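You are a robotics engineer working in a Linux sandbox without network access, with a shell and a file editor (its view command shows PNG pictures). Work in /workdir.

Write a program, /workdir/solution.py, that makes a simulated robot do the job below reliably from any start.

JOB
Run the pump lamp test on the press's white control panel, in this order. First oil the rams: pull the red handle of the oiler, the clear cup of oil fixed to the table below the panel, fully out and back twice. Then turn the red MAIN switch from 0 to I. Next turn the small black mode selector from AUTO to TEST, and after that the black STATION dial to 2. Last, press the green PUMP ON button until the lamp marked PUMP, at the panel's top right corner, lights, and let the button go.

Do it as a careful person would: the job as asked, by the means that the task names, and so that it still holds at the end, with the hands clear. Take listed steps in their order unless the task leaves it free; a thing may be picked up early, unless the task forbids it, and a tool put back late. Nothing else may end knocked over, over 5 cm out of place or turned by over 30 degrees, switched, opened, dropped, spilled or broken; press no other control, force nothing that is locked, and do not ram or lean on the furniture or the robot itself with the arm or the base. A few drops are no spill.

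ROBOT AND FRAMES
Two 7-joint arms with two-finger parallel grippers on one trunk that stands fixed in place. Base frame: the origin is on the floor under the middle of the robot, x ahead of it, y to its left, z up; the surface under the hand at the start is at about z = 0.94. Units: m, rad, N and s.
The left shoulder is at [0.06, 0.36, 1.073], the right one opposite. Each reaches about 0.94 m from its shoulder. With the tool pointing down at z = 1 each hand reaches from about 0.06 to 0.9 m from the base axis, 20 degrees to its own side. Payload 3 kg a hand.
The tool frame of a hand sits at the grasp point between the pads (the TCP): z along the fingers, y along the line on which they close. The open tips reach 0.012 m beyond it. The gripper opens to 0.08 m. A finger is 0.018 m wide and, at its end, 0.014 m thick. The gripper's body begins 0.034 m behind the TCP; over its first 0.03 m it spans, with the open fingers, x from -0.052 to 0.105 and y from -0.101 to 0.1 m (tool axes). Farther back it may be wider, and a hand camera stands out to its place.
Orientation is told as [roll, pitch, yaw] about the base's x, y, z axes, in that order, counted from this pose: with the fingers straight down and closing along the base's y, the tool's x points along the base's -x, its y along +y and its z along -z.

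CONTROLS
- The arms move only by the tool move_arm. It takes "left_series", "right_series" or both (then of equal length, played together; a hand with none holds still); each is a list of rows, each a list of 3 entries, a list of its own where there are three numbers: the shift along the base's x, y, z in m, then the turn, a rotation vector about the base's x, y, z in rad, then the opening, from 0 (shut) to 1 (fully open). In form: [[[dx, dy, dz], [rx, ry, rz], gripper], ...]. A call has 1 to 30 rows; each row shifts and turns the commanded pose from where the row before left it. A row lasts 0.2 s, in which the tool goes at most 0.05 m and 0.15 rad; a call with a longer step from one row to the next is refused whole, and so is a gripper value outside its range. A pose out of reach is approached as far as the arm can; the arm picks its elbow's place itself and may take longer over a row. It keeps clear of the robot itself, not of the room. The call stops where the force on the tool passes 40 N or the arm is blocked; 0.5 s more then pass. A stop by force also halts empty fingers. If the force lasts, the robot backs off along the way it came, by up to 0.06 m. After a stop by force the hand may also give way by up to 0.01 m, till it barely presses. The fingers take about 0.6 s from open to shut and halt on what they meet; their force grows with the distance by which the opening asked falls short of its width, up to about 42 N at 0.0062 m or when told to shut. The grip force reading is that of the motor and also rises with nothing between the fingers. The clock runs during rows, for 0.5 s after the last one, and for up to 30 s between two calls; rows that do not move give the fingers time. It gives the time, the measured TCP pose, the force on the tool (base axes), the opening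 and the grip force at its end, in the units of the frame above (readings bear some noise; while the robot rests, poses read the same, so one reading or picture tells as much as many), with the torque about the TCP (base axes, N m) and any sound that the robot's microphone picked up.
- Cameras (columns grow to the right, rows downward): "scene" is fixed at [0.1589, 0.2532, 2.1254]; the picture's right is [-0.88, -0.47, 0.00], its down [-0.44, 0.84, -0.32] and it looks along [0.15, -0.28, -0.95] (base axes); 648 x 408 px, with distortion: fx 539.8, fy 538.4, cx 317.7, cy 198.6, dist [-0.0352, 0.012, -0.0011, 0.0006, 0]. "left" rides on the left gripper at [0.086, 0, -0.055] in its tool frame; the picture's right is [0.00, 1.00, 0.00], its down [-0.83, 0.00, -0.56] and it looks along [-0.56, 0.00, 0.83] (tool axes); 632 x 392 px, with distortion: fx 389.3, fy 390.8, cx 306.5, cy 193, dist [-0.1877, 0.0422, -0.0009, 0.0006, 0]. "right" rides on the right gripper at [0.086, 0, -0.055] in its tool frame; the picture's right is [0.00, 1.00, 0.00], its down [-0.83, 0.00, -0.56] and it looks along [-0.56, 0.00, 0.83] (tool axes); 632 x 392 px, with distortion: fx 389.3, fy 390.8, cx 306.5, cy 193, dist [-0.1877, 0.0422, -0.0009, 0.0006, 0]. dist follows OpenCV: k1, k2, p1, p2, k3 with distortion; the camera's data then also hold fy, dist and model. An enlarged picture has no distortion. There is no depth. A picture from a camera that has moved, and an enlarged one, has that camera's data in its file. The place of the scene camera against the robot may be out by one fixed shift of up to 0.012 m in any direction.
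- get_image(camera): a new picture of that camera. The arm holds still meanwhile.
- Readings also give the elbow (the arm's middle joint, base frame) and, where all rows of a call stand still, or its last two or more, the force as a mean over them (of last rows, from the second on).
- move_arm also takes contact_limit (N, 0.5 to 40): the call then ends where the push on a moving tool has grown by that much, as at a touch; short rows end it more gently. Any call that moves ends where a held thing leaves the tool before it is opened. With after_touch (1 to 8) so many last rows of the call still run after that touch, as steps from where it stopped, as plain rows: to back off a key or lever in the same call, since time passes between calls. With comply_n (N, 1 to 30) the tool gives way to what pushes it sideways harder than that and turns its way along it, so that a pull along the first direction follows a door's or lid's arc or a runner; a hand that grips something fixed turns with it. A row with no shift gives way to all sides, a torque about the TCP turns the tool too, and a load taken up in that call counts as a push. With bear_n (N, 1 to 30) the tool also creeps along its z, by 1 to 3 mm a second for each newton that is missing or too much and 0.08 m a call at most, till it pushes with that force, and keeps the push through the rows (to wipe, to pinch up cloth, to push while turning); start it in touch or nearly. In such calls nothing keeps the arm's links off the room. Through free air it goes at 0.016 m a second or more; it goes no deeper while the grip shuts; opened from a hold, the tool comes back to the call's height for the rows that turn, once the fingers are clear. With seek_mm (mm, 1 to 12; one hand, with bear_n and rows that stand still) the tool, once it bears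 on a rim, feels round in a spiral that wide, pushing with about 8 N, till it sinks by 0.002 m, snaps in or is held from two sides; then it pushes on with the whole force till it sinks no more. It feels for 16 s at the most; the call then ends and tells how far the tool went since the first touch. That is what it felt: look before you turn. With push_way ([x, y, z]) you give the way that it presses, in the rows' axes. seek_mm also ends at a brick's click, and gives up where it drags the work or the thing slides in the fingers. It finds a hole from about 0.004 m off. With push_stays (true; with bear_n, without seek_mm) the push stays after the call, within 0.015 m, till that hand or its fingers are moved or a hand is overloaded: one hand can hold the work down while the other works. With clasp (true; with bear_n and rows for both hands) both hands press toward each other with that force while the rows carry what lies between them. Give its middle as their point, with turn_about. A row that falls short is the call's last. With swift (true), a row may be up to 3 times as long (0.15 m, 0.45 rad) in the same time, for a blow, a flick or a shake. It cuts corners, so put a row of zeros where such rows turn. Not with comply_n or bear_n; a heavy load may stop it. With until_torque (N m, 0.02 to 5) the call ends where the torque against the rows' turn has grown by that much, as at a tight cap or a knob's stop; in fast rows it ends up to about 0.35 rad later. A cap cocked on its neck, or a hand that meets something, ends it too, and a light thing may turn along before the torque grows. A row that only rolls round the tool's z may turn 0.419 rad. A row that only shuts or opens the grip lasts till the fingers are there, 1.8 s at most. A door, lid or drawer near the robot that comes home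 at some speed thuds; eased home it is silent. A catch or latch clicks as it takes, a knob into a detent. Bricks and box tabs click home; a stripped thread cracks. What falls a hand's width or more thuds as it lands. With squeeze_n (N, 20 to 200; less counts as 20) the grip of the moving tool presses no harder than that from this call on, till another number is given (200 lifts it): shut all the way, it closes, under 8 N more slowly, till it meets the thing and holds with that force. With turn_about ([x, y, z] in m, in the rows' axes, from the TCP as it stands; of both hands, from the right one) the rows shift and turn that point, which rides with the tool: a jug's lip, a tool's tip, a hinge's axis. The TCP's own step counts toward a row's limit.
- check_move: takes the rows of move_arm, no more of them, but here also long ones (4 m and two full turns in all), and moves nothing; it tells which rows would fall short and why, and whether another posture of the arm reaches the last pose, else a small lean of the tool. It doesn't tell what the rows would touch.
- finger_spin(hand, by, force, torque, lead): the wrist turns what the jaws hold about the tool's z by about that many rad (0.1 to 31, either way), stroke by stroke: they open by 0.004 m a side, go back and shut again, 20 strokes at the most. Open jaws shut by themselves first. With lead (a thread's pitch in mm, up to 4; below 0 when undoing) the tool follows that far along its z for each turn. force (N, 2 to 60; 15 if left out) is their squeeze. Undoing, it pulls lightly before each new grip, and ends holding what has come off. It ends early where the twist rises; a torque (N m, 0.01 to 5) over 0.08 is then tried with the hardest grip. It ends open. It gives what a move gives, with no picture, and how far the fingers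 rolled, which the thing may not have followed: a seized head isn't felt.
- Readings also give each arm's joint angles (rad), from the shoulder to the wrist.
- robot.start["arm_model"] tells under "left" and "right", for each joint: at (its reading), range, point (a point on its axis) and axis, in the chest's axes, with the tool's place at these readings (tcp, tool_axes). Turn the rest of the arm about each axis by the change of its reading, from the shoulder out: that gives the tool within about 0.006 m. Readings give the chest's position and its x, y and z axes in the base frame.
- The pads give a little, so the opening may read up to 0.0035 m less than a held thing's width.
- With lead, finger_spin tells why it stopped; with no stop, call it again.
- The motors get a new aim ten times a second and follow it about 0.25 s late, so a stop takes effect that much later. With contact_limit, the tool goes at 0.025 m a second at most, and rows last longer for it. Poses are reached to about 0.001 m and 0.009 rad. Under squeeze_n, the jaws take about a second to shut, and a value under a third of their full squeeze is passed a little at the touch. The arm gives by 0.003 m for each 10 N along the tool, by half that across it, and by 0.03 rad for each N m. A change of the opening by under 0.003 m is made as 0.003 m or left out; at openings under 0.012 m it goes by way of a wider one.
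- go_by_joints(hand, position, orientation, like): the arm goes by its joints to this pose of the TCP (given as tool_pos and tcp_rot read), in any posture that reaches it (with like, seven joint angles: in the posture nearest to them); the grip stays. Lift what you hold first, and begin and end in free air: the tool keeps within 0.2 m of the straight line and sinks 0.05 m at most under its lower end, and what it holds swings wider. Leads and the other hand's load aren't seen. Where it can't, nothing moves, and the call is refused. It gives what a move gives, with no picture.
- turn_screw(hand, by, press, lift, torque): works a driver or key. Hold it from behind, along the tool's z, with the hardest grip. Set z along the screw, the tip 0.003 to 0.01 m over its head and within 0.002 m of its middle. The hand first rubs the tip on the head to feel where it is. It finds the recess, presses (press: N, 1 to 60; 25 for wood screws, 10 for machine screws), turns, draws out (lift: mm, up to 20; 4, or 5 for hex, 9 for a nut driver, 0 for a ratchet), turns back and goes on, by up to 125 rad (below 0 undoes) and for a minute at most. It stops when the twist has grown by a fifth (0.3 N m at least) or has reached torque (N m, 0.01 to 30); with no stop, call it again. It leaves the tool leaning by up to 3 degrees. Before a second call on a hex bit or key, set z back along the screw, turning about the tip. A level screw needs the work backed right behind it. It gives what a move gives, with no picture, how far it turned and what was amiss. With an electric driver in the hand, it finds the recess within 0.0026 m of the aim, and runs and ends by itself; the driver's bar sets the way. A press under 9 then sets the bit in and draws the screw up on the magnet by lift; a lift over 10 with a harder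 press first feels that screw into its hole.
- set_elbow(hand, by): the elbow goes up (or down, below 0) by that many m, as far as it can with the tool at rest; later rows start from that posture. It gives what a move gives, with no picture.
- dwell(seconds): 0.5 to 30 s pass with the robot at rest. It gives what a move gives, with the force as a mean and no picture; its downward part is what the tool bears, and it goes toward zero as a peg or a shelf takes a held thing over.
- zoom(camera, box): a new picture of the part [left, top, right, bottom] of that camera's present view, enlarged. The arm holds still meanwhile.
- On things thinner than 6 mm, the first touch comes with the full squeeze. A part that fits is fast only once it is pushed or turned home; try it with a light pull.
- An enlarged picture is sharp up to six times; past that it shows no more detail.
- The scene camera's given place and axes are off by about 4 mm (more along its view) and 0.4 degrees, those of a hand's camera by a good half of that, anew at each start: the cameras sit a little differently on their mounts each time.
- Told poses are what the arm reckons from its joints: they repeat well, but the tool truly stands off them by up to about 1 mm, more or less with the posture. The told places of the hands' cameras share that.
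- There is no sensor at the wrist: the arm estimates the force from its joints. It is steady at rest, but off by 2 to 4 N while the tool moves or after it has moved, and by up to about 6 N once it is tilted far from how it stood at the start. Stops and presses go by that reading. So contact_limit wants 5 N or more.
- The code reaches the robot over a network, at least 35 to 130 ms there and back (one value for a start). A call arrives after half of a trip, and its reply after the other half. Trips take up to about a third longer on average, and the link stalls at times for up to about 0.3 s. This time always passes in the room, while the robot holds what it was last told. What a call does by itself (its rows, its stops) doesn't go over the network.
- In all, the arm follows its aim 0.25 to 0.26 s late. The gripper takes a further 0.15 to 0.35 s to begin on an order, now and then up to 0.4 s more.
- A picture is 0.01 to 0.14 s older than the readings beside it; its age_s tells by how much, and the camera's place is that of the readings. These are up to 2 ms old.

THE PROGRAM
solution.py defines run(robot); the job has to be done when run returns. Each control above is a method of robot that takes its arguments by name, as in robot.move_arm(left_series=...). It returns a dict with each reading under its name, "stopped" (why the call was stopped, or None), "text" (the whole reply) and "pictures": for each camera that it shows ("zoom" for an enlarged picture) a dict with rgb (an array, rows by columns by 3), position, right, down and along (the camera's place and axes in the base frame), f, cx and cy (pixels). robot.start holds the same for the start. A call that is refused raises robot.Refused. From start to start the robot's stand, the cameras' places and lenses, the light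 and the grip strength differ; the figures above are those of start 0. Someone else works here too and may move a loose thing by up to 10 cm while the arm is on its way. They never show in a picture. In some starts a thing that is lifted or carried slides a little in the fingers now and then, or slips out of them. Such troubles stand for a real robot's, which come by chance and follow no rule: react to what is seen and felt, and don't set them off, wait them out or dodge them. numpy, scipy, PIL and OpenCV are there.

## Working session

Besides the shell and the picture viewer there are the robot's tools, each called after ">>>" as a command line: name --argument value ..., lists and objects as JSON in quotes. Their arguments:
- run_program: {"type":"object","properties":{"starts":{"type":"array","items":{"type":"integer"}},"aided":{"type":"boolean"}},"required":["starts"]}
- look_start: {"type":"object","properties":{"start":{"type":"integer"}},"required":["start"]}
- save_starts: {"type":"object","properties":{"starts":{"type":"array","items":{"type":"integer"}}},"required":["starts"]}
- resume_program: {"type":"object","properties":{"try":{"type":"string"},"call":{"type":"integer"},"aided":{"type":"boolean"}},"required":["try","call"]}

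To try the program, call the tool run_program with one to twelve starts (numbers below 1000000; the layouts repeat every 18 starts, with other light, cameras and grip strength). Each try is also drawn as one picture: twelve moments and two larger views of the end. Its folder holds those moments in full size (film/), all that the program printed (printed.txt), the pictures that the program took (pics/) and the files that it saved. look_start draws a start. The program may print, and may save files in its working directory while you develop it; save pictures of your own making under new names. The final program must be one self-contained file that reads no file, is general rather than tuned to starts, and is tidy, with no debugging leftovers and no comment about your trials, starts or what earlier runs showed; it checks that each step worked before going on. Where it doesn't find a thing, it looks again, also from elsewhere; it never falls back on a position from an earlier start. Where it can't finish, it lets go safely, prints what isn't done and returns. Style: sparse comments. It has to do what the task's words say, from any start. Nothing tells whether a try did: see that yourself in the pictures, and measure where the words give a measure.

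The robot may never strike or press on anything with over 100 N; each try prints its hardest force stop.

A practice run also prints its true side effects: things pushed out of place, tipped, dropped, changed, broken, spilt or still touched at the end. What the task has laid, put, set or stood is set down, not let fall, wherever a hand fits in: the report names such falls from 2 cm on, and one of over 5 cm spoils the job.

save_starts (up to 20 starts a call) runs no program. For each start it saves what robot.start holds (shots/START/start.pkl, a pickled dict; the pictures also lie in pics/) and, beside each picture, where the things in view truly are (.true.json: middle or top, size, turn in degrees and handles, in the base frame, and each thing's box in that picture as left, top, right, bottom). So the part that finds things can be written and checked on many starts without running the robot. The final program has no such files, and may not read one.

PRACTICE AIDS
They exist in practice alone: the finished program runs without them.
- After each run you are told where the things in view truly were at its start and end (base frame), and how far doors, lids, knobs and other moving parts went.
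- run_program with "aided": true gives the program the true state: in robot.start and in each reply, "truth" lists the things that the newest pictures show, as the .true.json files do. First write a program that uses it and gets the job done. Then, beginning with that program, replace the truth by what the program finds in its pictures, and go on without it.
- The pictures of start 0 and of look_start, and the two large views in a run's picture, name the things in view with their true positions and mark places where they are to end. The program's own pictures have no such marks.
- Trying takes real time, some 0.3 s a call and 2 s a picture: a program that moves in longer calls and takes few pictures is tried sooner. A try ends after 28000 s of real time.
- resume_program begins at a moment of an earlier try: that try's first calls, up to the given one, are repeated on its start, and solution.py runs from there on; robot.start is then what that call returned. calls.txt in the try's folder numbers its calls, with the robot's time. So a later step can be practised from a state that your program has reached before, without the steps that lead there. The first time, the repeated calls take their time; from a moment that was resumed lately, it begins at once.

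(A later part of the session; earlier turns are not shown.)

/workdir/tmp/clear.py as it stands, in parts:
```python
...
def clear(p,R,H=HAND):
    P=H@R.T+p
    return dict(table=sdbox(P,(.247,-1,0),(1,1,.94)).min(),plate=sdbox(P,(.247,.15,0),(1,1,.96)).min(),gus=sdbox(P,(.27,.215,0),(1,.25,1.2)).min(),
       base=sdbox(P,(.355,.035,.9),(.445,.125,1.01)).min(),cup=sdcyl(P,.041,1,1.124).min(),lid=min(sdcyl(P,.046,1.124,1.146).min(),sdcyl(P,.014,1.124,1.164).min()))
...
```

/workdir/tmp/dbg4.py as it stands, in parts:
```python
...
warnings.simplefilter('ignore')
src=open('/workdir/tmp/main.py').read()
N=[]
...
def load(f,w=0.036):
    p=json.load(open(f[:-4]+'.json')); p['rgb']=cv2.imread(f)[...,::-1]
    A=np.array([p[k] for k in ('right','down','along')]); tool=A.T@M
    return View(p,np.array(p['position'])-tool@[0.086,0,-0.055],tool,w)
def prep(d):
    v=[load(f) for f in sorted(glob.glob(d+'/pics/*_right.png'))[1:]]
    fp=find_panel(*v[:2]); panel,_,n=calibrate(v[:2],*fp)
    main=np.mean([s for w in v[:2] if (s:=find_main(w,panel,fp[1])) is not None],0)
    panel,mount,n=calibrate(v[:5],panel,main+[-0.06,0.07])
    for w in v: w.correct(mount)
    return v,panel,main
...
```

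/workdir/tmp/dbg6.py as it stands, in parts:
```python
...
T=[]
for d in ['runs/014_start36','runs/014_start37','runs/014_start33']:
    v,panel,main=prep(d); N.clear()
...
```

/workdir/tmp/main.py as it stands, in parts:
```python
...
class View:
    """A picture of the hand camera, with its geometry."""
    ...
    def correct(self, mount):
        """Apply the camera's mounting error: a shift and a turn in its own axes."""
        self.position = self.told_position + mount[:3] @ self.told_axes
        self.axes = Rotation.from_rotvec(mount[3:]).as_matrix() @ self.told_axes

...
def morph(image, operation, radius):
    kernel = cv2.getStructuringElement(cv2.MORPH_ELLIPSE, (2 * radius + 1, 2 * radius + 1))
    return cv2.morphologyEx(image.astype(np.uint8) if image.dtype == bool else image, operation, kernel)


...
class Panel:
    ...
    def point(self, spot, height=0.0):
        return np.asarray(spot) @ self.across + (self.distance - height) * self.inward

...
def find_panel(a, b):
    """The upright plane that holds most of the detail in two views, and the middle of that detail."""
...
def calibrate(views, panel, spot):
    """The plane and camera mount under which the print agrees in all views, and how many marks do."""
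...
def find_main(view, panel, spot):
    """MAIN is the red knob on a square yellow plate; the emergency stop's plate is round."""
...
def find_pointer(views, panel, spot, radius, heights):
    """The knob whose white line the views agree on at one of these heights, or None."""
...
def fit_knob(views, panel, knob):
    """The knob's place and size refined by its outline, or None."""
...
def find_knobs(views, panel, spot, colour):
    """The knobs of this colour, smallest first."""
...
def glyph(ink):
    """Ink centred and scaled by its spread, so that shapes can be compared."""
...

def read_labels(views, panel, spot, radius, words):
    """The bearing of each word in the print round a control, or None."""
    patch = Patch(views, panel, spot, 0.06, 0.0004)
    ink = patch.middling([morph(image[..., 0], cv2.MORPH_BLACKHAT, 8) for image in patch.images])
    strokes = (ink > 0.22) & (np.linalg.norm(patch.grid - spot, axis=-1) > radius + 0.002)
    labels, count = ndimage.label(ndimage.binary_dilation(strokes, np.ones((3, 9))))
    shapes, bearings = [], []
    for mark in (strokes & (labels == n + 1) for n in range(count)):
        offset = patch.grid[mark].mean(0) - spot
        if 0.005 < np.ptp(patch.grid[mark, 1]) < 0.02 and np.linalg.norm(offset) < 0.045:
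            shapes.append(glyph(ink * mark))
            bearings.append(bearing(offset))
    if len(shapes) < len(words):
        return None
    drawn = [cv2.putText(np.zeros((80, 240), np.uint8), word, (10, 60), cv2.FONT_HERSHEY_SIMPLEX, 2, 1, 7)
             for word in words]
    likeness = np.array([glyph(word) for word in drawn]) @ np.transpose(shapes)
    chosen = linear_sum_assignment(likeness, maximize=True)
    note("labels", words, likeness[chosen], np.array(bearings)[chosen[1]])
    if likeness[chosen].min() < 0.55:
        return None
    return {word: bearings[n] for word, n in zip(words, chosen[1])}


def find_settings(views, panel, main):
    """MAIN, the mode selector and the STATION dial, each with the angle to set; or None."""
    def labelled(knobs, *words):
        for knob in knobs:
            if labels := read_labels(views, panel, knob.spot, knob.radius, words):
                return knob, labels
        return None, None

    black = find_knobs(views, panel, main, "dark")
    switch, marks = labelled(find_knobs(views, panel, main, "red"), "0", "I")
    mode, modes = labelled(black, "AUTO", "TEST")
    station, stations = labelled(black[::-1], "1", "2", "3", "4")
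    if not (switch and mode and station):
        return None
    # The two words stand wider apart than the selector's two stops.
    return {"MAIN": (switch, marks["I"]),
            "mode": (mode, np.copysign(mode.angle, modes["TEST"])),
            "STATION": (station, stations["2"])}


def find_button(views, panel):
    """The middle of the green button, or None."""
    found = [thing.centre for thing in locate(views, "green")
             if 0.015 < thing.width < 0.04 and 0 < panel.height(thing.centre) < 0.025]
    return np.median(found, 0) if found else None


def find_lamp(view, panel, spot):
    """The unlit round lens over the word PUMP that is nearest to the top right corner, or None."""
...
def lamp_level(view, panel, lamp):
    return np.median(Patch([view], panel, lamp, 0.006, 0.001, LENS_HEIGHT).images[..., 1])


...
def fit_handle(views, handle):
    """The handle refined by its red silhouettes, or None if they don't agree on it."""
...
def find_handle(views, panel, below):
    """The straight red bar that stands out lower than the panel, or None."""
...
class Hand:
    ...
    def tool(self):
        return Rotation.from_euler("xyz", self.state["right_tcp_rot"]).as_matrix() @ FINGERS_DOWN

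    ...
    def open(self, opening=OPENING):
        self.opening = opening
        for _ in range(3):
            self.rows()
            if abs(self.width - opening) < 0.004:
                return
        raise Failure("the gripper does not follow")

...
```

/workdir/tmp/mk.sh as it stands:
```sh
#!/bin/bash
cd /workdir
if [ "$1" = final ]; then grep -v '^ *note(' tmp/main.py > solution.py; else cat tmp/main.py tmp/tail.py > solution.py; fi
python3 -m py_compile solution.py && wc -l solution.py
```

View /workdir/tmp/o1.png

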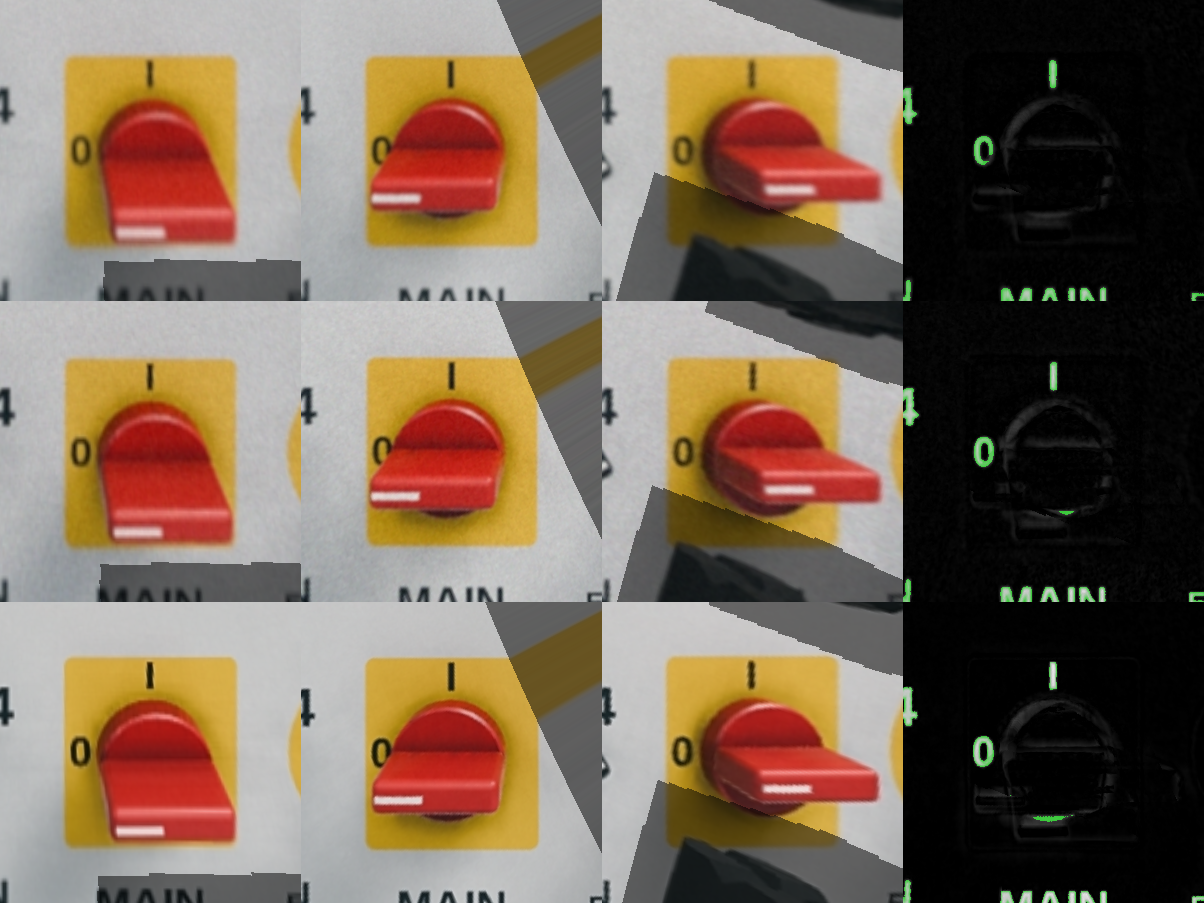

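```bash
cd /workdir; python3 - <<'EOF'
p='tmp/main.py'; s=open(p).read()
def rep(old,new):
    global s
    assert s.count(old)==1, old
    s=s.replace(old,new)
rep("shapes.append(glyph(ink * mark))","shapes.append(glyph(ink * morph(mark, cv2.MORPH_DILATE, 2)))")
rep("strokes = (ink > 0.22)","strokes = (ink > 0.2)")
open(p,'w').write(s)
EOF
cat > tmp/stress.py <<'EOF'
import sys; A=sys.argv[1:]; sys.argv=sys.argv[:1]
import os; os.environ['OMP_NUM_THREADS']='1'; os.environ['OPENBLAS_NUM_THREADS']='1'
exec(open('/workdir/tmp/dbg4.py').read().split("if __name__")[0])
cv2.setNumThreads(1)
from multiprocessing import Pool
def degrade(rgb,mode,rng):
    x=rgb.astype(np.float32)
    if 'blur' in mode: x=cv2.GaussianBlur(x,(0,0),0.8)
    if 'dark' in mode: x*=0.6
    if 'bright' in mode: x*=1.25
    if 'warm' in mode: x*=[1.1,1,0.85]
    if 'cold' in mode: x*=[0.87,1,1.12]
    if 'noise' in mode: x+=rng.normal(0,5,x.shape)
    return np.clip(x,0,255).astype(np.uint8)
def ld(f,mode,rng,w=0.036):
    p=json.load(open(f[:-4]+'.json')); p['rgb']=degrade(cv2.imread(f)[...,::-1],mode,rng)
    A=np.array([p[k] for k in ('right','down','along')]); tool=A.T@M
    return View(p,np.array(p['position'])-tool@[0.086,0,-0.055],tool,w)
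def job(a):
    d,mode=a; rng=np.random.default_rng(1); N.clear()
    fs=sorted(glob.glob(d+'/pics/*_right.png'))[1:]
    if len(fs)==20: fs=fs[:5]+fs[8:]
    v=[ld(f,mode,rng,0.0 if i==16 else 0.036) for i,f in enumerate(fs)]
    bad=[]; R={}
    fp=find_panel(*v[:2])
    if not fp: return d,mode,['panel'],R
    panel,_,n=calibrate(v[:2],*fp); R['n0']=n
    sp=[s for w in v[:2] if (s:=find_main(w,panel,fp[1])) is not None]
    if not sp or n<=30: return d,mode,['main'],R
    main=np.mean(sp,0)
    panel,mount,n=calibrate(v[:5],panel,main+[-0.06,0.07]); R['n1']=n
    for w in v: w.correct(mount)
    y=0.08 if main[0]<0.14 else 0.03
    s=find_settings(v[2:5],panel,main); b=find_button(v[2:5],panel)
    R['lab']=min([min(n[2]) for n in N if n[0]=='labels'],default=0)
    if b is None: bad.append('button')
    else: R['btn']=np.linalg.norm(b-[0.5425,y-0.013,1.345])*1000
    h=find_handle(v[5:7],panel,main[1]); h=h and fit_handle(v[7:9],h)
    if not h: bad.append('handle')
    else: R['h']=np.linalg.norm(h.centre-[0.315,y,0.985])*1000; R['hres']=max(n[2] for n in N if n[0]=='handle')
    if not s: bad.append('settings')
    elif len(v)==17:
        T={'MAIN':(y-0.1957,1.2155,0),'mode':(y-0.013,1.2648,40),'STATION':(y-0.1043,1.2155,-20)}
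        R['k']=R['a']=0
        for i,(name,(k,t)) in enumerate(s.items()):
            k=fit_knob(v[2:5]+[v[9+2*i]],panel,k) or k
            R['k']=max(R['k'],1000*np.linalg.norm(panel.point(k.spot,k.height)-[0.5195,*T[name][:2]]))
            p=find_pointer([v[10+2*i]],panel,k.spot,k.radius,[k.height])
            if not p: bad.append('pointer '+name)
            else: R['a']=max(R['a'],abs(p.angle-t),abs(t-T[name][2]))
        l=find_lamp(v[15],panel,main+[0.05,0.22])
        if l is None: bad.append('lamp')
        else:
            u,o=lamp_level(v[15],panel,l),lamp_level(v[16],panel,l); R['off']=u; R['on']=o
            if not o>max(0.75,1.7*u): bad.append('lit')
    return d,mode,bad,R
if __name__=='__main__':
    ds=sorted(glob.glob(os.environ.get('G','runs/01[0124]_*')))
    for mode in A:
        with Pool(os.cpu_count()) as P: out=P.map(job,[(d,mode) for d in ds])
        keys=sorted({k for o in out for k in o[3]})
        print(mode,'fails:',[(o[0][-7:],o[2]) for o in out if o[2]])
        print('   ',' '.join('%s %.2f..%.2f'%(k,min(x),max(x)) for k in keys for x in [[o[3][k] for o in out if k in o[3]]]),flush=True)
EOF
nproc; time python3 tmp/stress.py none blur noise
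```

```text
2
none fails: []
    a 0.28..2.30 btn 0.24..3.41 h 0.35..3.34 hres 0.53..0.82 k 0.35..2.23 lab 0.74..0.79 n0 171.00..268.00 n1 1078.00..1457.00 off 0.35..0.40 on 1.25..1.37
blur fails: [('start34', ['settings']), ('start36', ['settings'])]
    a 0.48..2.20 btn 0.35..3.28 h 0.31..3.68 hres 0.54..0.92 k 0.41..2.27 lab 0.49..0.78 n0 145.00..229.00 n1 904.00..1334.00 off 0.36..0.40 on 1.26..1.38
noise fails: []
    a 0.44..2.48 btn 0.39..3.23 h 0.31..3.32 hres 0.61..0.93 k 0.40..2.19 lab 0.71..0.79 n0 176.00..241.00 n1 1045.00..1437.00 off 0.34..0.40 on 1.24..1.37
real	6m30.283s
user	11m54.891s
sys	0m20.492s
```

```bash
cd /workdir; cat > tmp/dbg7.py <<'EOF'
import sys
exec(open('/workdir/tmp/stress.py').read().split("if __name__=='__main__':\n    ds")[0])
base=src[src.index('def read_labels'):src.index('def find_settings')]
cases=[]
for d in ['runs/014_start36','runs/014_start34','runs/014_start33','runs/014_start39']:
  for mode in ('blur','none','noise'):
    rng=np.random.default_rng(1)
    v0,panel,main=prep(d)
    fs=sorted(glob.glob(d+'/pics/*_right.png'))[1:]
    v=[ld(f,mode,rng) for f in fs[2:5]]
    for a,b in zip(v,v0[2:5]): a.position,a.axes=b.position,b.axes
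    red=find_knobs(v,panel,main,'red'); blk=find_knobs(v,panel,main,'dark')
    print(d[-7:],mode,len(red),len(blk),end=' ')
    for th in (0.2,0.16,0.13):
        exec(base.replace('ink > 0.2','ink > %s'%th)); N.clear()
        for k,w in ((red[0],('0','I')),(blk[0],('AUTO','TEST')),(blk[-1],tuple('1234'))): read_labels(v,panel,k.spot,k.radius,w)
        print('|',th,[round(float(min(n[2])),2) for n in N],end=' ')
    print()
EOF
python3 tmp/dbg7.py
```

```text
start36 blur 1 2 | 0.2 [0.57, 0.48, 0.78] | 0.16 [0.66, 0.66, 0.79] | 0.13 [0.73, 0.69, 0.78] 
start36 none 1 2 | 0.2 [0.74, 0.88, 0.78] | 0.16 [0.77, 0.89, 0.78] | 0.13 [0.77, 0.89, 0.78] 
start36 noise 1 2 | 0.2 [0.77, 0.88, 0.76] | 0.16 [0.79, 0.88, 0.76] | 0.13 [0.79, 0.88, 0.76] 
start34 blur 1 2 | 0.2 [0.77, 0.52, 0.79] | 0.16 [0.86, 0.6, 0.79] | 0.13 [0.87, 0.63, 0.79] 
start34 none 1 2 | 0.2 [0.87, 0.88, 0.79] | 0.16 [0.87, 0.89, 0.79] | 0.13 [0.87, 0.89, 0.79] 
start34 noise 1 2 | 0.2 [0.85, 0.79, 0.79] | 0.16 [0.85, 0.8, 0.79] | 0.13 [0.85, 0.8, 0.79] 
start33 blur 1 2 | 0.2 [0.87, 0.78, 0.75] | 0.16 [0.87, 0.79, 0.75] | 0.13 [0.87, 0.79, 0.75] 
start33 none 1 2 | 0.2 [0.91, 0.97, 0.75] | 0.16 [0.91, 0.97, 0.74] | 0.13 [0.91, 0.97, 0.74] 
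start33 noise 1 2 | 0.2 [0.89, 0.97, 0.74] | 0.16 [0.89, 0.97, 0.74] | 0.13 [0.89, 0.97, 0.74] 
start39 blur 1 2 | 0.2 [0.9, 0.78, 0.76] | 0.16 [0.9, 0.78, 0.76] | 0.13 [0.9, 0.79, 0.76] 
start39 none 1 2 | 0.2 [0.93, 0.97, 0.76] | 0.16 [0.93, 0.97, 0.76] | 0.13 [0.93, 0.97, 0.76] 
start39 noise 1 2 | 0.2 [0.93, 0.97, 0.76] | 0.16 [0.93, 0.97, 0.76] | 0.13 [0.93, 0.97, 0.76] 
```

```bash
cd /workdir; time G='runs/014_start3[3-9]' python3 tmp/stress.py dark+noise bright warm cold
```

```text
dark+noise fails: []
    a 0.45..2.49 btn 0.37..3.48 h 0.50..3.41 hres 0.74..0.95 k 0.34..2.21 lab 0.71..0.77 n0 159.00..216.00 n1 1028.00..1416.00 off 0.37..0.39 on 1.29..1.35
bright fails: []
    a 0.63..1.97 btn 0.50..3.44 h 0.52..3.33 hres 0.54..0.76 k 0.40..2.19 lab 0.74..0.79 n0 161.00..239.00 n1 1037.00..1342.00 off 0.37..0.41 on 1.04..1.16
warm fails: []
    a 0.59..1.90 btn 0.50..3.40 h 0.49..3.33 hres 0.53..0.81 k 0.35..2.21 lab 0.75..0.79 n0 170.00..226.00 n1 1026.00..1371.00 off 0.37..0.41 on 1.30..1.36
cold fails: []
    a 0.53..1.84 btn 0.57..3.39 h 0.52..3.31 hres 0.53..0.82 k 0.36..2.23 lab 0.74..0.79 n0 161.00..226.00 n1 1044.00..1391.00 off 0.37..0.40 on 1.30..1.36
real	2m56.578s
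user	5m0.807s
sys	0m10.457s
```

```bash
cd /workdir; sed -i 's/strokes = (ink > 0.2)/strokes = (ink > 0.17)/' tmp/main.py; grep -n "ink > " tmp/main.py; time python3 tmp/stress.py none noise; tmp/mk.sh
```

```text
423:    strokes = (ink > 0.17) & (np.linalg.norm(patch.grid - spot, axis=-1) > radius + 0.002)
none fails: []
    a 0.36..2.30 btn 0.24..3.41 h 0.35..3.34 hres 0.53..0.82 k 0.35..2.23 lab 0.74..0.79 n0 171.00..268.00 n1 1078.00..1457.00 off 0.35..0.40 on 1.25..1.37
noise fails: []
    a 0.33..2.48 btn 0.39..3.23 h 0.31..3.32 hres 0.61..0.93 k 0.40..2.19 lab 0.72..0.79 n0 176.00..241.00 n1 1045.00..1437.00 off 0.34..0.40 on 1.24..1.37
849 solution.py
real	4m50.216s
user	8m53.419s
sys	0m13.091s
```

>>> run_program --starts '[37,36]'

```text
start 37: the program ran to its end; ended at 199 s after 138 calls; force stops 0; side effects: none; picture: runs/016_start37/film.png
truly, at the start (base frame, m): oiler handle middle [0.325, 0.03, 0.985], slid to -0.0 (shut 0.0, open 0.035); main switch middle [0.537, -0.166, 1.216], turned to -90.0 degrees (shut -90.0, open 0.0); mode selector middle [0.535, 0.017, 1.265], turned to -40.0 degrees (shut -40.0, open 40.0); station selector middle [0.537, -0.074, 1.216], turned to 60.0 degrees (shut -60.0, open 60.0); pump on button middle [0.544, 0.017, 1.345], slid to -0.0 (shut 0.0, open 0.005); ram up button middle [0.544, -0.166, 1.345], slid to -0.0 (shut 0.0, open 0.005); pump off button middle [0.544, -0.074, 1.345], slid to -0.0 (shut 0.0, open 0.005); ram down button middle [0.544, -0.257, 1.345], slid to -0.0 (shut 0.0, open 0.005); emergency stop button middle [0.527, -0.257, 1.216], slid to 0.0 (shut 0.0, open 0.008); oiler lid middle [0.4, 0.03, 1.144], turned 0.0 degrees; cycle button middle [0.544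, 0.017, 1.216], slid to -0.0 (shut 0.0, open 0.005)
truly, at the end (base frame, m): oiler handle middle [0.325, 0.03, 0.985], slid to -0.0 (shut 0.0, open 0.035); main switch middle [0.537, -0.166, 1.216], turned to 0.0 degrees (shut -90.0, open 0.0); mode selector middle [0.535, 0.017, 1.265], turned to 39.5 degrees (shut -40.0, open 40.0); station selector middle [0.537, -0.074, 1.216], turned to -19.7 degrees (shut -60.0, open 60.0); pump on button middle [0.544, 0.017, 1.345], slid to -0.0 (shut 0.0, open 0.005); ram up button middle [0.544, -0.166, 1.345], slid to -0.0 (shut 0.0, open 0.005); pump off button middle [0.544, -0.074, 1.345], slid to -0.0 (shut 0.0, open 0.005); ram down button middle [0.544, -0.257, 1.345], slid to -0.0 (shut 0.0, open 0.005); emergency stop button middle [0.527, -0.257, 1.216], slid to 0.0 (shut 0.0, open 0.008); oiler lid middle [0.4, 0.03, 1.144], turned 0.0 degrees
truly, parts that move: oiler handle slides from 0 (shut) to 35 (open) mm: -0 at the start, -0 to 35 on the way, -0 at the end; main switch turns from -90 (shut) to 0 (open) degrees: -90 at the start, -90 to 0 on the way, 0 at the end; mode selector turns from -40 (shut) to 40 (open) degrees: -40 at the start, -40 to 39.5 on the way, 39.5 at the end; station selector turns from -60 (shut) to 60 (open) degrees: 60 at the start, -19.7 to 60 on the way, -19.7 at the end; pump on button slides from 0 (shut) to 5 (open) mm: -0 at the start, -0 to 4.4 on the way, -0 at the end; ram up button slides from 0 (shut) to 5 (open) mm: -0 at the start, -0 to -0 on the way, -0 at the end; pump off button slides from 0 (shut) to 5 (open) mm: -0 at the start, -0 to -0 on the way, -0 at the end; ram down button slides from 0 (shut) to 5 (open) mm: -0 at the start, -0 to -0 on the way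, -0 at the end
Done: the rams are oiled, the knobs are set and the PUMP lamp is lit.

start 36: the program ran to its end; ended at 187 s after 138 calls; force stops 0; side effects: none; picture: runs/016_start36/film.png
truly, at the start (base frame, m): oiler handle middle [0.325, 0.08, 0.985], slid to -0.0 (shut 0.0, open 0.035); main switch middle [0.537, -0.116, 1.216], turned to -90.0 degrees (shut -90.0, open 0.0); mode selector middle [0.535, 0.067, 1.265], turned to -40.0 degrees (shut -40.0, open 40.0); station selector middle [0.537, -0.024, 1.216], turned to 60.0 degrees (shut -60.0, open 60.0); pump on button middle [0.544, 0.067, 1.345], slid to -0.0 (shut 0.0, open 0.005); ram up button middle [0.544, -0.116, 1.345], slid to -0.0 (shut 0.0, open 0.005); pump off button middle [0.544, -0.024, 1.345], slid to -0.0 (shut 0.0, open 0.005); ram down button middle [0.544, -0.207, 1.345], slid to -0.0 (shut 0.0, open 0.005); cycle button middle [0.544, 0.067, 1.216], slid to -0.0 (shut 0.0, open 0.005); oiler lid middle [0.4, 0.08, 1.144], turned 0.0 degrees; emergency stop button middle [0.527, -0.207, 1.216], slid to 0.0 (shut 0.0, open 0.008); station four ram middle [0.415, 0.538, 0.875], slid to -0.0 (shut 0.0, open 0.138); oil pad tin middle [0.6, -0.03, 0.948], turned 0.0 degrees
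truly, at the end (base frame, m): oiler handle middle [0.325, 0.08, 0.985], slid to -0.0 (shut 0.0, open 0.035); main switch middle [0.537, -0.116, 1.216], turned to -0.3 degrees (shut -90.0, open 0.0); mode selector middle [0.535, 0.067, 1.265], turned to 40.0 degrees (shut -40.0, open 40.0); station selector middle [0.537, -0.024, 1.216], turned to -20.1 degrees (shut -60.0, open 60.0); pump on button middle [0.544, 0.067, 1.345], slid to -0.0 (shut 0.0, open 0.005); ram up button middle [0.544, -0.116, 1.345], slid to -0.0 (shut 0.0, open 0.005); pump off button middle [0.544, -0.024, 1.345], slid to -0.0 (shut 0.0, open 0.005); ram down button middle [0.544, -0.207, 1.345], slid to -0.0 (shut 0.0, open 0.005); emergency stop button middle [0.527, -0.207, 1.216], slid to 0.0 (shut 0.0, open 0.008); oiler lid middle [0.4, 0.08, 1.144], turned 0.0 degrees; station four ram middle [0.415, 0.538, 0.875], slid to -0.0 (shut 0.0, open 0.138); oil pad tin middle [0.6, -0.03, 0.948], turned 0.0 degrees
truly, parts that move: oiler handle slides from 0 (shut) to 35 (open) mm: -0 at the start, -0 to 35 on the way, -0 at the end; main switch turns from -90 (shut) to 0 (open) degrees: -90 at the start, -90 to -0.3 on the way, -0.3 at the end; mode selector turns from -40 (shut) to 40 (open) degrees: -40 at the start, -40 to 40 on the way, 40 at the end; station selector turns from -60 (shut) to 60 (open) degrees: 60 at the start, -20.1 to 60 on the way, -20.1 at the end; pump on button slides from 0 (shut) to 5 (open) mm: -0 at the start, -0 to 4.2 on the way, -0 at the end; ram up button slides from 0 (shut) to 5 (open) mm: -0 at the start, -0 to -0 on the way, -0 at the end; pump off button slides from 0 (shut) to 5 (open) mm: -0 at the start, -0 to -0 on the way, -0 at the end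; ram down button slides from 0 (shut) to 5 (open) mm: -0 at the start, -0 to -0 on the way, -0 at the end
Done: the rams are oiled, the knobs are set and the PUMP lamp is lit.
```

```bash
cd /workdir; python3 tmp/sm.py runs/016_* | cut -c1-200; for r in runs/016_*; do grep -h "^pull\|^back" $r/log.txt | awk '{printf "%s %.1f/%.0f  ", substr($1,1,1), $2*1000, $3} END {print ""}'; done; awk '/^view 8/,/^pull/' runs/016_start37/log.txt | cut -c1-150; awk '/^view 9/,/^view 10/' runs/016_start37/log.txt | cut -c1-150
```

```text
== runs/016_start36 Done: the rams are oiled, the knobs are set and the PUMP lamp is lit.
  panel -0.5731 0.5494 [0.0278 1.2408] -0.1608 0.5506 180 [([0.1143, 1.2173]), ([0.1143, 1.2173])]
  calibration -0.1036 0.5483 [-0.0001  0.0003 -0.002   0.0036 -0.0025 -0.0026] 998
  handle [0.3136 0.0798 0.9836 0.0649 0.0622 0.0151] 0.5766 2
  handle [0.3131 0.0799 0.9844 0.1808 0.0633 0.0165] 0.5540 2
  pull 0.0348 22.4100 0.0174 | 0.0348 27.9153 0.0174 g37.1
  pull 0.0346 26.8100 0.0174 | 0.0346 32.7200 0.0174 g36.9
  knob [  0.1139   1.2148 -90.0237   0.0211   0.0302   0.0211   0.0057] 837 4
  knob [ -0.0685   1.2634 -40.3422   0.0134   0.03     0.0132   0.0056] 758 4
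  knob [ 0.0229  1.2148 60.11    0.0191  0.0307  0.0189  0.0055] 935 4
  lamp [0.2126 1.4835] 0.37446243 1.2239332
  labels [0.83 0.84 0.77 0.88 0.88] pointer [-0.1, 39.3, -20.3] views 17 Fmax 31 at 90.5
  line min [  0.59 147.     7.49   0.     0.49] max [9.300e-01 2.810e+02 5.361e+01 2.100e-01 7.800e-01]
== runs/016_start37 Done: the rams are oiled, the knobs are set and the PUMP lamp is lit.
  panel -0.7258 0.5549 [0.0857 1.2427] 0.1621 0.5537 180 [([0.1682, 1.2142]), ([0.1682, 1.2142])]
  calibration -0.2974 0.5492 [ 0.0019  0.0003 -0.0075  0.0061  0.001  -0.0082] 1162
  handle [ 0.3145  0.0316  0.9818 -0.2564  0.0631  0.0157] 0.6739 2
  handle [ 0.3136  0.0314  0.988  -0.3131  0.0628  0.0165] 0.5960 2
  pull 0.0350 26.1739 0.0173 | 0.0354 32.3640 0.0173 g32.2
  pull 0.0355 27.3668 0.0173 | 0.0355 35.6541 0.0173 g32.3
  knob [  0.1619   1.2185 -89.8449   0.0208   0.0304   0.0206   0.0057] 902 4
  knob [ -0.0196   1.2674 -41.2874   0.0132   0.03     0.0134   0.0049] 610 4
  knob [ 0.0716  1.218  59.7179  0.0191  0.03    0.0191  0.0054] 954 4
  lamp [0.262  1.4862] 0.37519905 1.332847
  labels [0.83 0.96 0.79 0.95 0.95] pointer [-0.5, 39.0, -19.0] views 17 Fmax 36 at 97.1
  line min [7.70e-01 1.35e+02 8.87e+00 6.00e-02 4.20e-01] max [8.900e-01 2.990e+02 5.652e+01 2.000e-01 7.300e-01]
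p 4.9/9  p 7.5/9  p 9.7/10  p 12.6/12  p 14.6/13  p 17.9/15  p 20.4/15  p 22.6/16  p 25.2/16  p 27.4/19  p 30.3/20  p 32.3/22  p 34.8/22  p 34.8/28  b 8.3/8  b 0.7/6  b -0.3/3  p 5.9/9  p 7.8/10  p 10.7/12  p 13.6/12  p 15.9/13  p 18.0/14  p 20.6/16  p 23.3/18  p 25.7/18  p 28.0/18  p 31.1/20  p 33.1/23  p 34.6/27  p 34.6/33  b 9.3/10  b 1.2/6  b -0.3/4  
p 4.3/13  p 6.8/14  p 9.6/16  p 12.1/17  p 14.5/18  p 16.7/20  p 19.6/21  p 22.1/21  p 24.7/23  p 27.2/24  p 30.1/24  p 32.3/26  p 35.0/26  p 35.4/32  b 6.5/10  b 1.0/8  b 0.5/5  p 6.2/13  p 8.4/15  p 11.6/16  p 13.9/17  p 16.5/18  p 18.6/19  p 20.9/19  p 23.1/20  p 26.3/22  p 28.6/23  p 31.4/24  p 34.7/25  p 35.5/27  p 35.5/36  b 7.9/12  b 0.7/9  b 0.2/8  
view 8
handle [ 0.3136  0.0314  0.988  -0.3131  0.0628  0.0165] 0.5960 2
  . t 55.5 [0.2818 0.0132 1.0119] [-90.   37.9  -0.3] F [1.1, -2.5, -0.1] T [0.07, 0.11, 0.27] w 0.0362 g 0.1000 q [ 1.09 -0.3   0.18  2.67 -1.2   0.8
  . t 57.8 [0.3131 0.0123 0.9895] [-90.   37.9  -0.2] F [2.7, 0.8, -2.6] T [-0.06, 0.12, 0.11] w 0.0362 g 0.0000 q [ 1.03 -0.21  0.15  2.65 -1.32  0.8
  . t 59.0 [0.3131 0.0122 0.9894] [-90.   38.   -0.2] F [2.6, 0.7, -2.7] T [-0.05, 0.11, 0.11] w 0.0221 g 0.0000 q [ 1.03 -0.21  0.15  2.65 -1.32  0.8
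  . t 60.5 [0.3127 0.0122 0.989 ] [-90.   38.   -0.2] F [0.4, 0.6, -4.1] T [0.02, 0.12, 0.14] w 0.0186 g 1.5000 q [ 1.03 -0.21  0.15  2.65 -1.32  0.82
  . t 61.7 [0.3123 0.0121 0.9887] [-90.1  38.   -0.2] F [-1.5, -0.4, -1.8] T [-0.18, 0.23, 0.19] w 0.0174 g 18.5000 q [ 1.03 -0.21  0.15  2.65 -1.32  
  . t 63.3 [0.3123 0.0121 0.9887] [-90.2  38.1  -0.2] F [-1.1, 0.1, -1.9] T [0.1, -0.17, 0.14] w 0.0173 g 32.5000 q [ 1.03 -0.21  0.15  2.65 -1.32  0.
  . t 64.7 [0.308  0.0123 0.9887] [-90.2  38.1  -0.2] F [11.5, 1.4, -3.6] T [-0.02, 0.07, 0.47] w 0.0173 g 32.2000 q [ 1.04 -0.21  0.16  2.66 -1.31  0
pull 0.0043 12.5927 0.0173
view 9
knob [  0.1619   1.2185 -89.8449   0.0208   0.0304   0.0206   0.0057] 902 4
  . t 114.0 [ 0.498  -0.1645  1.2182] [-90.   -0.1  -0.4] F [3.2, -1.8, -2.3] T [-0.12, 0.0, 0.38] w 0.0365 g 0.0000 q [ 0.82 -0.64 -0.24  2.67 -2.23 
  . t 115.6 [ 0.52   -0.1648  1.2193] [-90.   -0.1  -0.4] F [3.3, 0.9, -2.2] T [-0.02, -0.26, 0.0] w 0.0365 g 0.1000 q [ 0.81 -0.57 -0.27  2.61 -2.27 
  . t 117.0 [ 0.52   -0.1647  1.219 ] [-89.7   0.3  -0.4] F [3.0, 0.3, -2.7] T [-0.05, -0.3, 0.19] w 0.0184 g 0.2000 q [ 0.81 -0.57 -0.27  2.61 -2.26 
  . t 118.5 [ 0.52   -0.1647  1.219 ] [-89.7   0.3  -0.4] F [3.0, 0.2, -2.7] T [-0.05, -0.3, 0.2] w 0.0144 g 0.1000 q [ 0.81 -0.57 -0.27  2.61 -2.26  
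  . t 120.8 [ 0.52   -0.1645  1.2183] [-89.8   0.1  -0.4] F [2.5, 0.3, -5.6] T [-0.03, -0.32, 0.24] w 0.0120 g 19.0000 q [ 0.81 -0.57 -0.27  2.61 -2.2
  . t 121.9 [ 0.52   -0.1645  1.2183] [-89.8   0.1  -0.4] F [2.2, 0.3, -8.1] T [0.0, -0.36, 0.14] w 0.0120 g 19.7000 q [ 0.81 -0.57 -0.27  2.61 -2.27 
  . t 125.5 [ 0.5201 -0.1656  1.2192] [-0.1 -0.  -0.2] F [3.1, -2.0, -2.2] T [-0.48, -0.05, 0.07] w 0.0120 g 31.7000 q [ 1.12 -0.65 -0.54  2.64 -2.3  
  . t 127.7 [ 0.5202 -0.1644  1.2188] [ 0.4 -0.1 -0.3] F [4.6, 1.4, -3.4] T [-0.12, -0.36, -0.09] w 0.0360 g 0.0000 q [ 1.12 -0.65 -0.54  2.64 -2.3   
  . t 128.7 [ 0.5001 -0.1644  1.2186] [ 0.4 -0.1 -0.2] F [3.9, 0.7, -0.9] T [0.12, -0.03, 0.11] w 0.0360 g 0.1000 q [ 1.1  -0.71 -0.49  2.69 -2.26  0.
  . t 129.7 [ 0.498  -0.1643  1.2284] [-0.1 -0.  -0.1] F [3.3, -1.3, -1.4] T [0.07, -0.07, 0.05] w 0.0360 g 0.0000 q [ 1.11 -0.73 -0.49  2.68 -2.24  0
  . t 130.8 [ 0.4692 -0.1646  1.2288] [-0.1 -0.  -0.2] F [4.5, -0.9, -2.3] T [0.2, 0.04, 0.05] w 0.0360 g 0.0000 q [ 1.09 -0.81 -0.42  2.75 -2.18  0.9
  . t 131.8 [ 0.4694 -0.1645  1.2289] [ 0.   0.  -0.2] F [4.7, -1.3, -2.4] T [0.24, 0.02, 0.08] w 0.0360 g 0.0000 q [ 1.09 -0.81 -0.42  2.75 -2.18  0.
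view 10
```

```bash
cd /workdir; tmp/mk.sh final; awk 'length>120 {print FILENAME": "FNR}' solution.py; grep -n "note\|pickle" solution.py; python3 - <<'EOF'
import ast,re
s=open('/workdir/solution.py').read(); t=ast.parse(s)
names=[n.name for n in ast.walk(t) if isinstance(n,(ast.FunctionDef,ast.ClassDef))]+[x.id for n in t.body if isinstance(n,ast.Assign) for x in n.targets]+[a.asname or a.name for n in t.body if isinstance(n,(ast.Import,ast.ImportFrom)) for a in n.names]
print('unused:',[n for n in names if len(re.findall(r'\b'+n+r'\b',s))<2])
EOF
sed -n 150,175p solution.py; sed -n 497,542p solution.py; cp solution.py tmp/final_v2.py; md5sum solution.py
```

```text
806 solution.py
unused: ['run']
    """Nearest points to pairs of rays, and the gaps between the rays."""
    ra, rb, base = a.rays(flat_a), b.rays(flat_b), b.position - a.position
    cos = np.sum(ra * rb, 1)
    sin2 = np.maximum(1 - cos ** 2, 1e-9)
    pa = a.position + ra * ((ra @ base - cos * (rb @ base)) / sin2)[:, None]
    pb = b.position + rb * ((cos * (ra @ base) - rb @ base) / sin2)[:, None]
    return (pa + pb) / 2, np.linalg.norm(pa - pb, axis=1)


def silhouettes(view, colour):
    """The outlines of this colour in a view, bridged over highlights."""
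    mask = morph(colour_mask(view.image, colour), cv2.MORPH_CLOSE, 5)
    return [view.undistort(outline) for outline in outlines(mask, view.clear, 2)]


def locate(views, colour):
    """Things of this colour that two views agree on, as blobs in space."""
    seen = [(view, Blob.of(rim)) for view in views for rim in silhouettes(view, colour)]
    things = []
    for (a, blob_a), (b, blob_b) in combinations(seen, 2):
        if np.linalg.norm(a.position - b.position) < 0.03:
            continue
        (point,), (gap,) = triangulate(a, blob_a.centre[None], b, blob_b.centre[None])
        depths = np.array([(point - view.position) @ view.axes[2] for view in (a, b)])
        lengths, widths = depths * [blob_a.length, blob_b.length], depths * [blob_a.width, blob_b.width]
        if gap < 0.004 and depths.min() > 0.05 and lengths.max() < 1.35 * lengths.min():
        """A pose at the bar's right half, slanted so that the hand clears the table, the rod and the cup."""
        tool = facing(self.heading, -90, 38)
        place = self.centre + 0.3 * self.length * np.cross(self.inward, UP)
        return place - short_by * tool[:, 2] + rise * UP, tool


def fit_handle(views, handle):
    """The handle refined by its red silhouettes, or None if they don't agree on it."""
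    rims = []
    for view in views:
        middle = view.flat(handle.centre)
        rim = min(silhouettes(view, "red"), key=lambda rim: np.linalg.norm(rim.mean(0) - middle), default=None)
        if rim is not None and np.linalg.norm(rim.mean(0) - middle) < 0.2:
            rims.append((view, rim))
    if len(rims) < 2:
        return None
    guess = np.r_[handle.centre, handle.heading, handle.length, handle.thickness]
    slack = np.array([0.004, 0.004, 0.004, 5, 0.004, 0.002])

    def errors(step):
        x = guess + step * slack
        up, side, inward = facing(x[3]).T
        end = x[:3] + x[5] / 2 * CIRCLE @ [up, inward]
        bar = np.vstack([end - side * x[4] / 2, end + side * x[4] / 2])
        return np.concatenate([outline_gaps(view, [bar], rim)[0] for view, rim in rims] + [step])

    fit = least_squares(errors, np.zeros(6), loss="soft_l1")
    x = guess + fit.x * slack
    return Handle(x[:3], *x[3:]) if np.percentile(np.abs(fit.fun), 90) < 3 else None


def find_handle(views, panel, below):
    """The straight red bar that stands out lower than the panel, or None."""
    bars = [thing for thing in locate(views, "red") if thing.centre[2] < below and thing.fill > 0.75
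            and 0.04 < thing.length < 0.11 and 2.5 * thing.width < thing.length]
    if not bars:
        return None
    bar = max(bars, key=lambda thing: thing.fill)
    return fit_handle(views, Handle(bar.centre, panel.heading, bar.length, bar.width))


# ---------------------------------------------------------------- the arm

class Hand:
    """The right arm, its gripper and its camera."""

2278334afc17e85a5bfc78cd904ea423  solution.py
```

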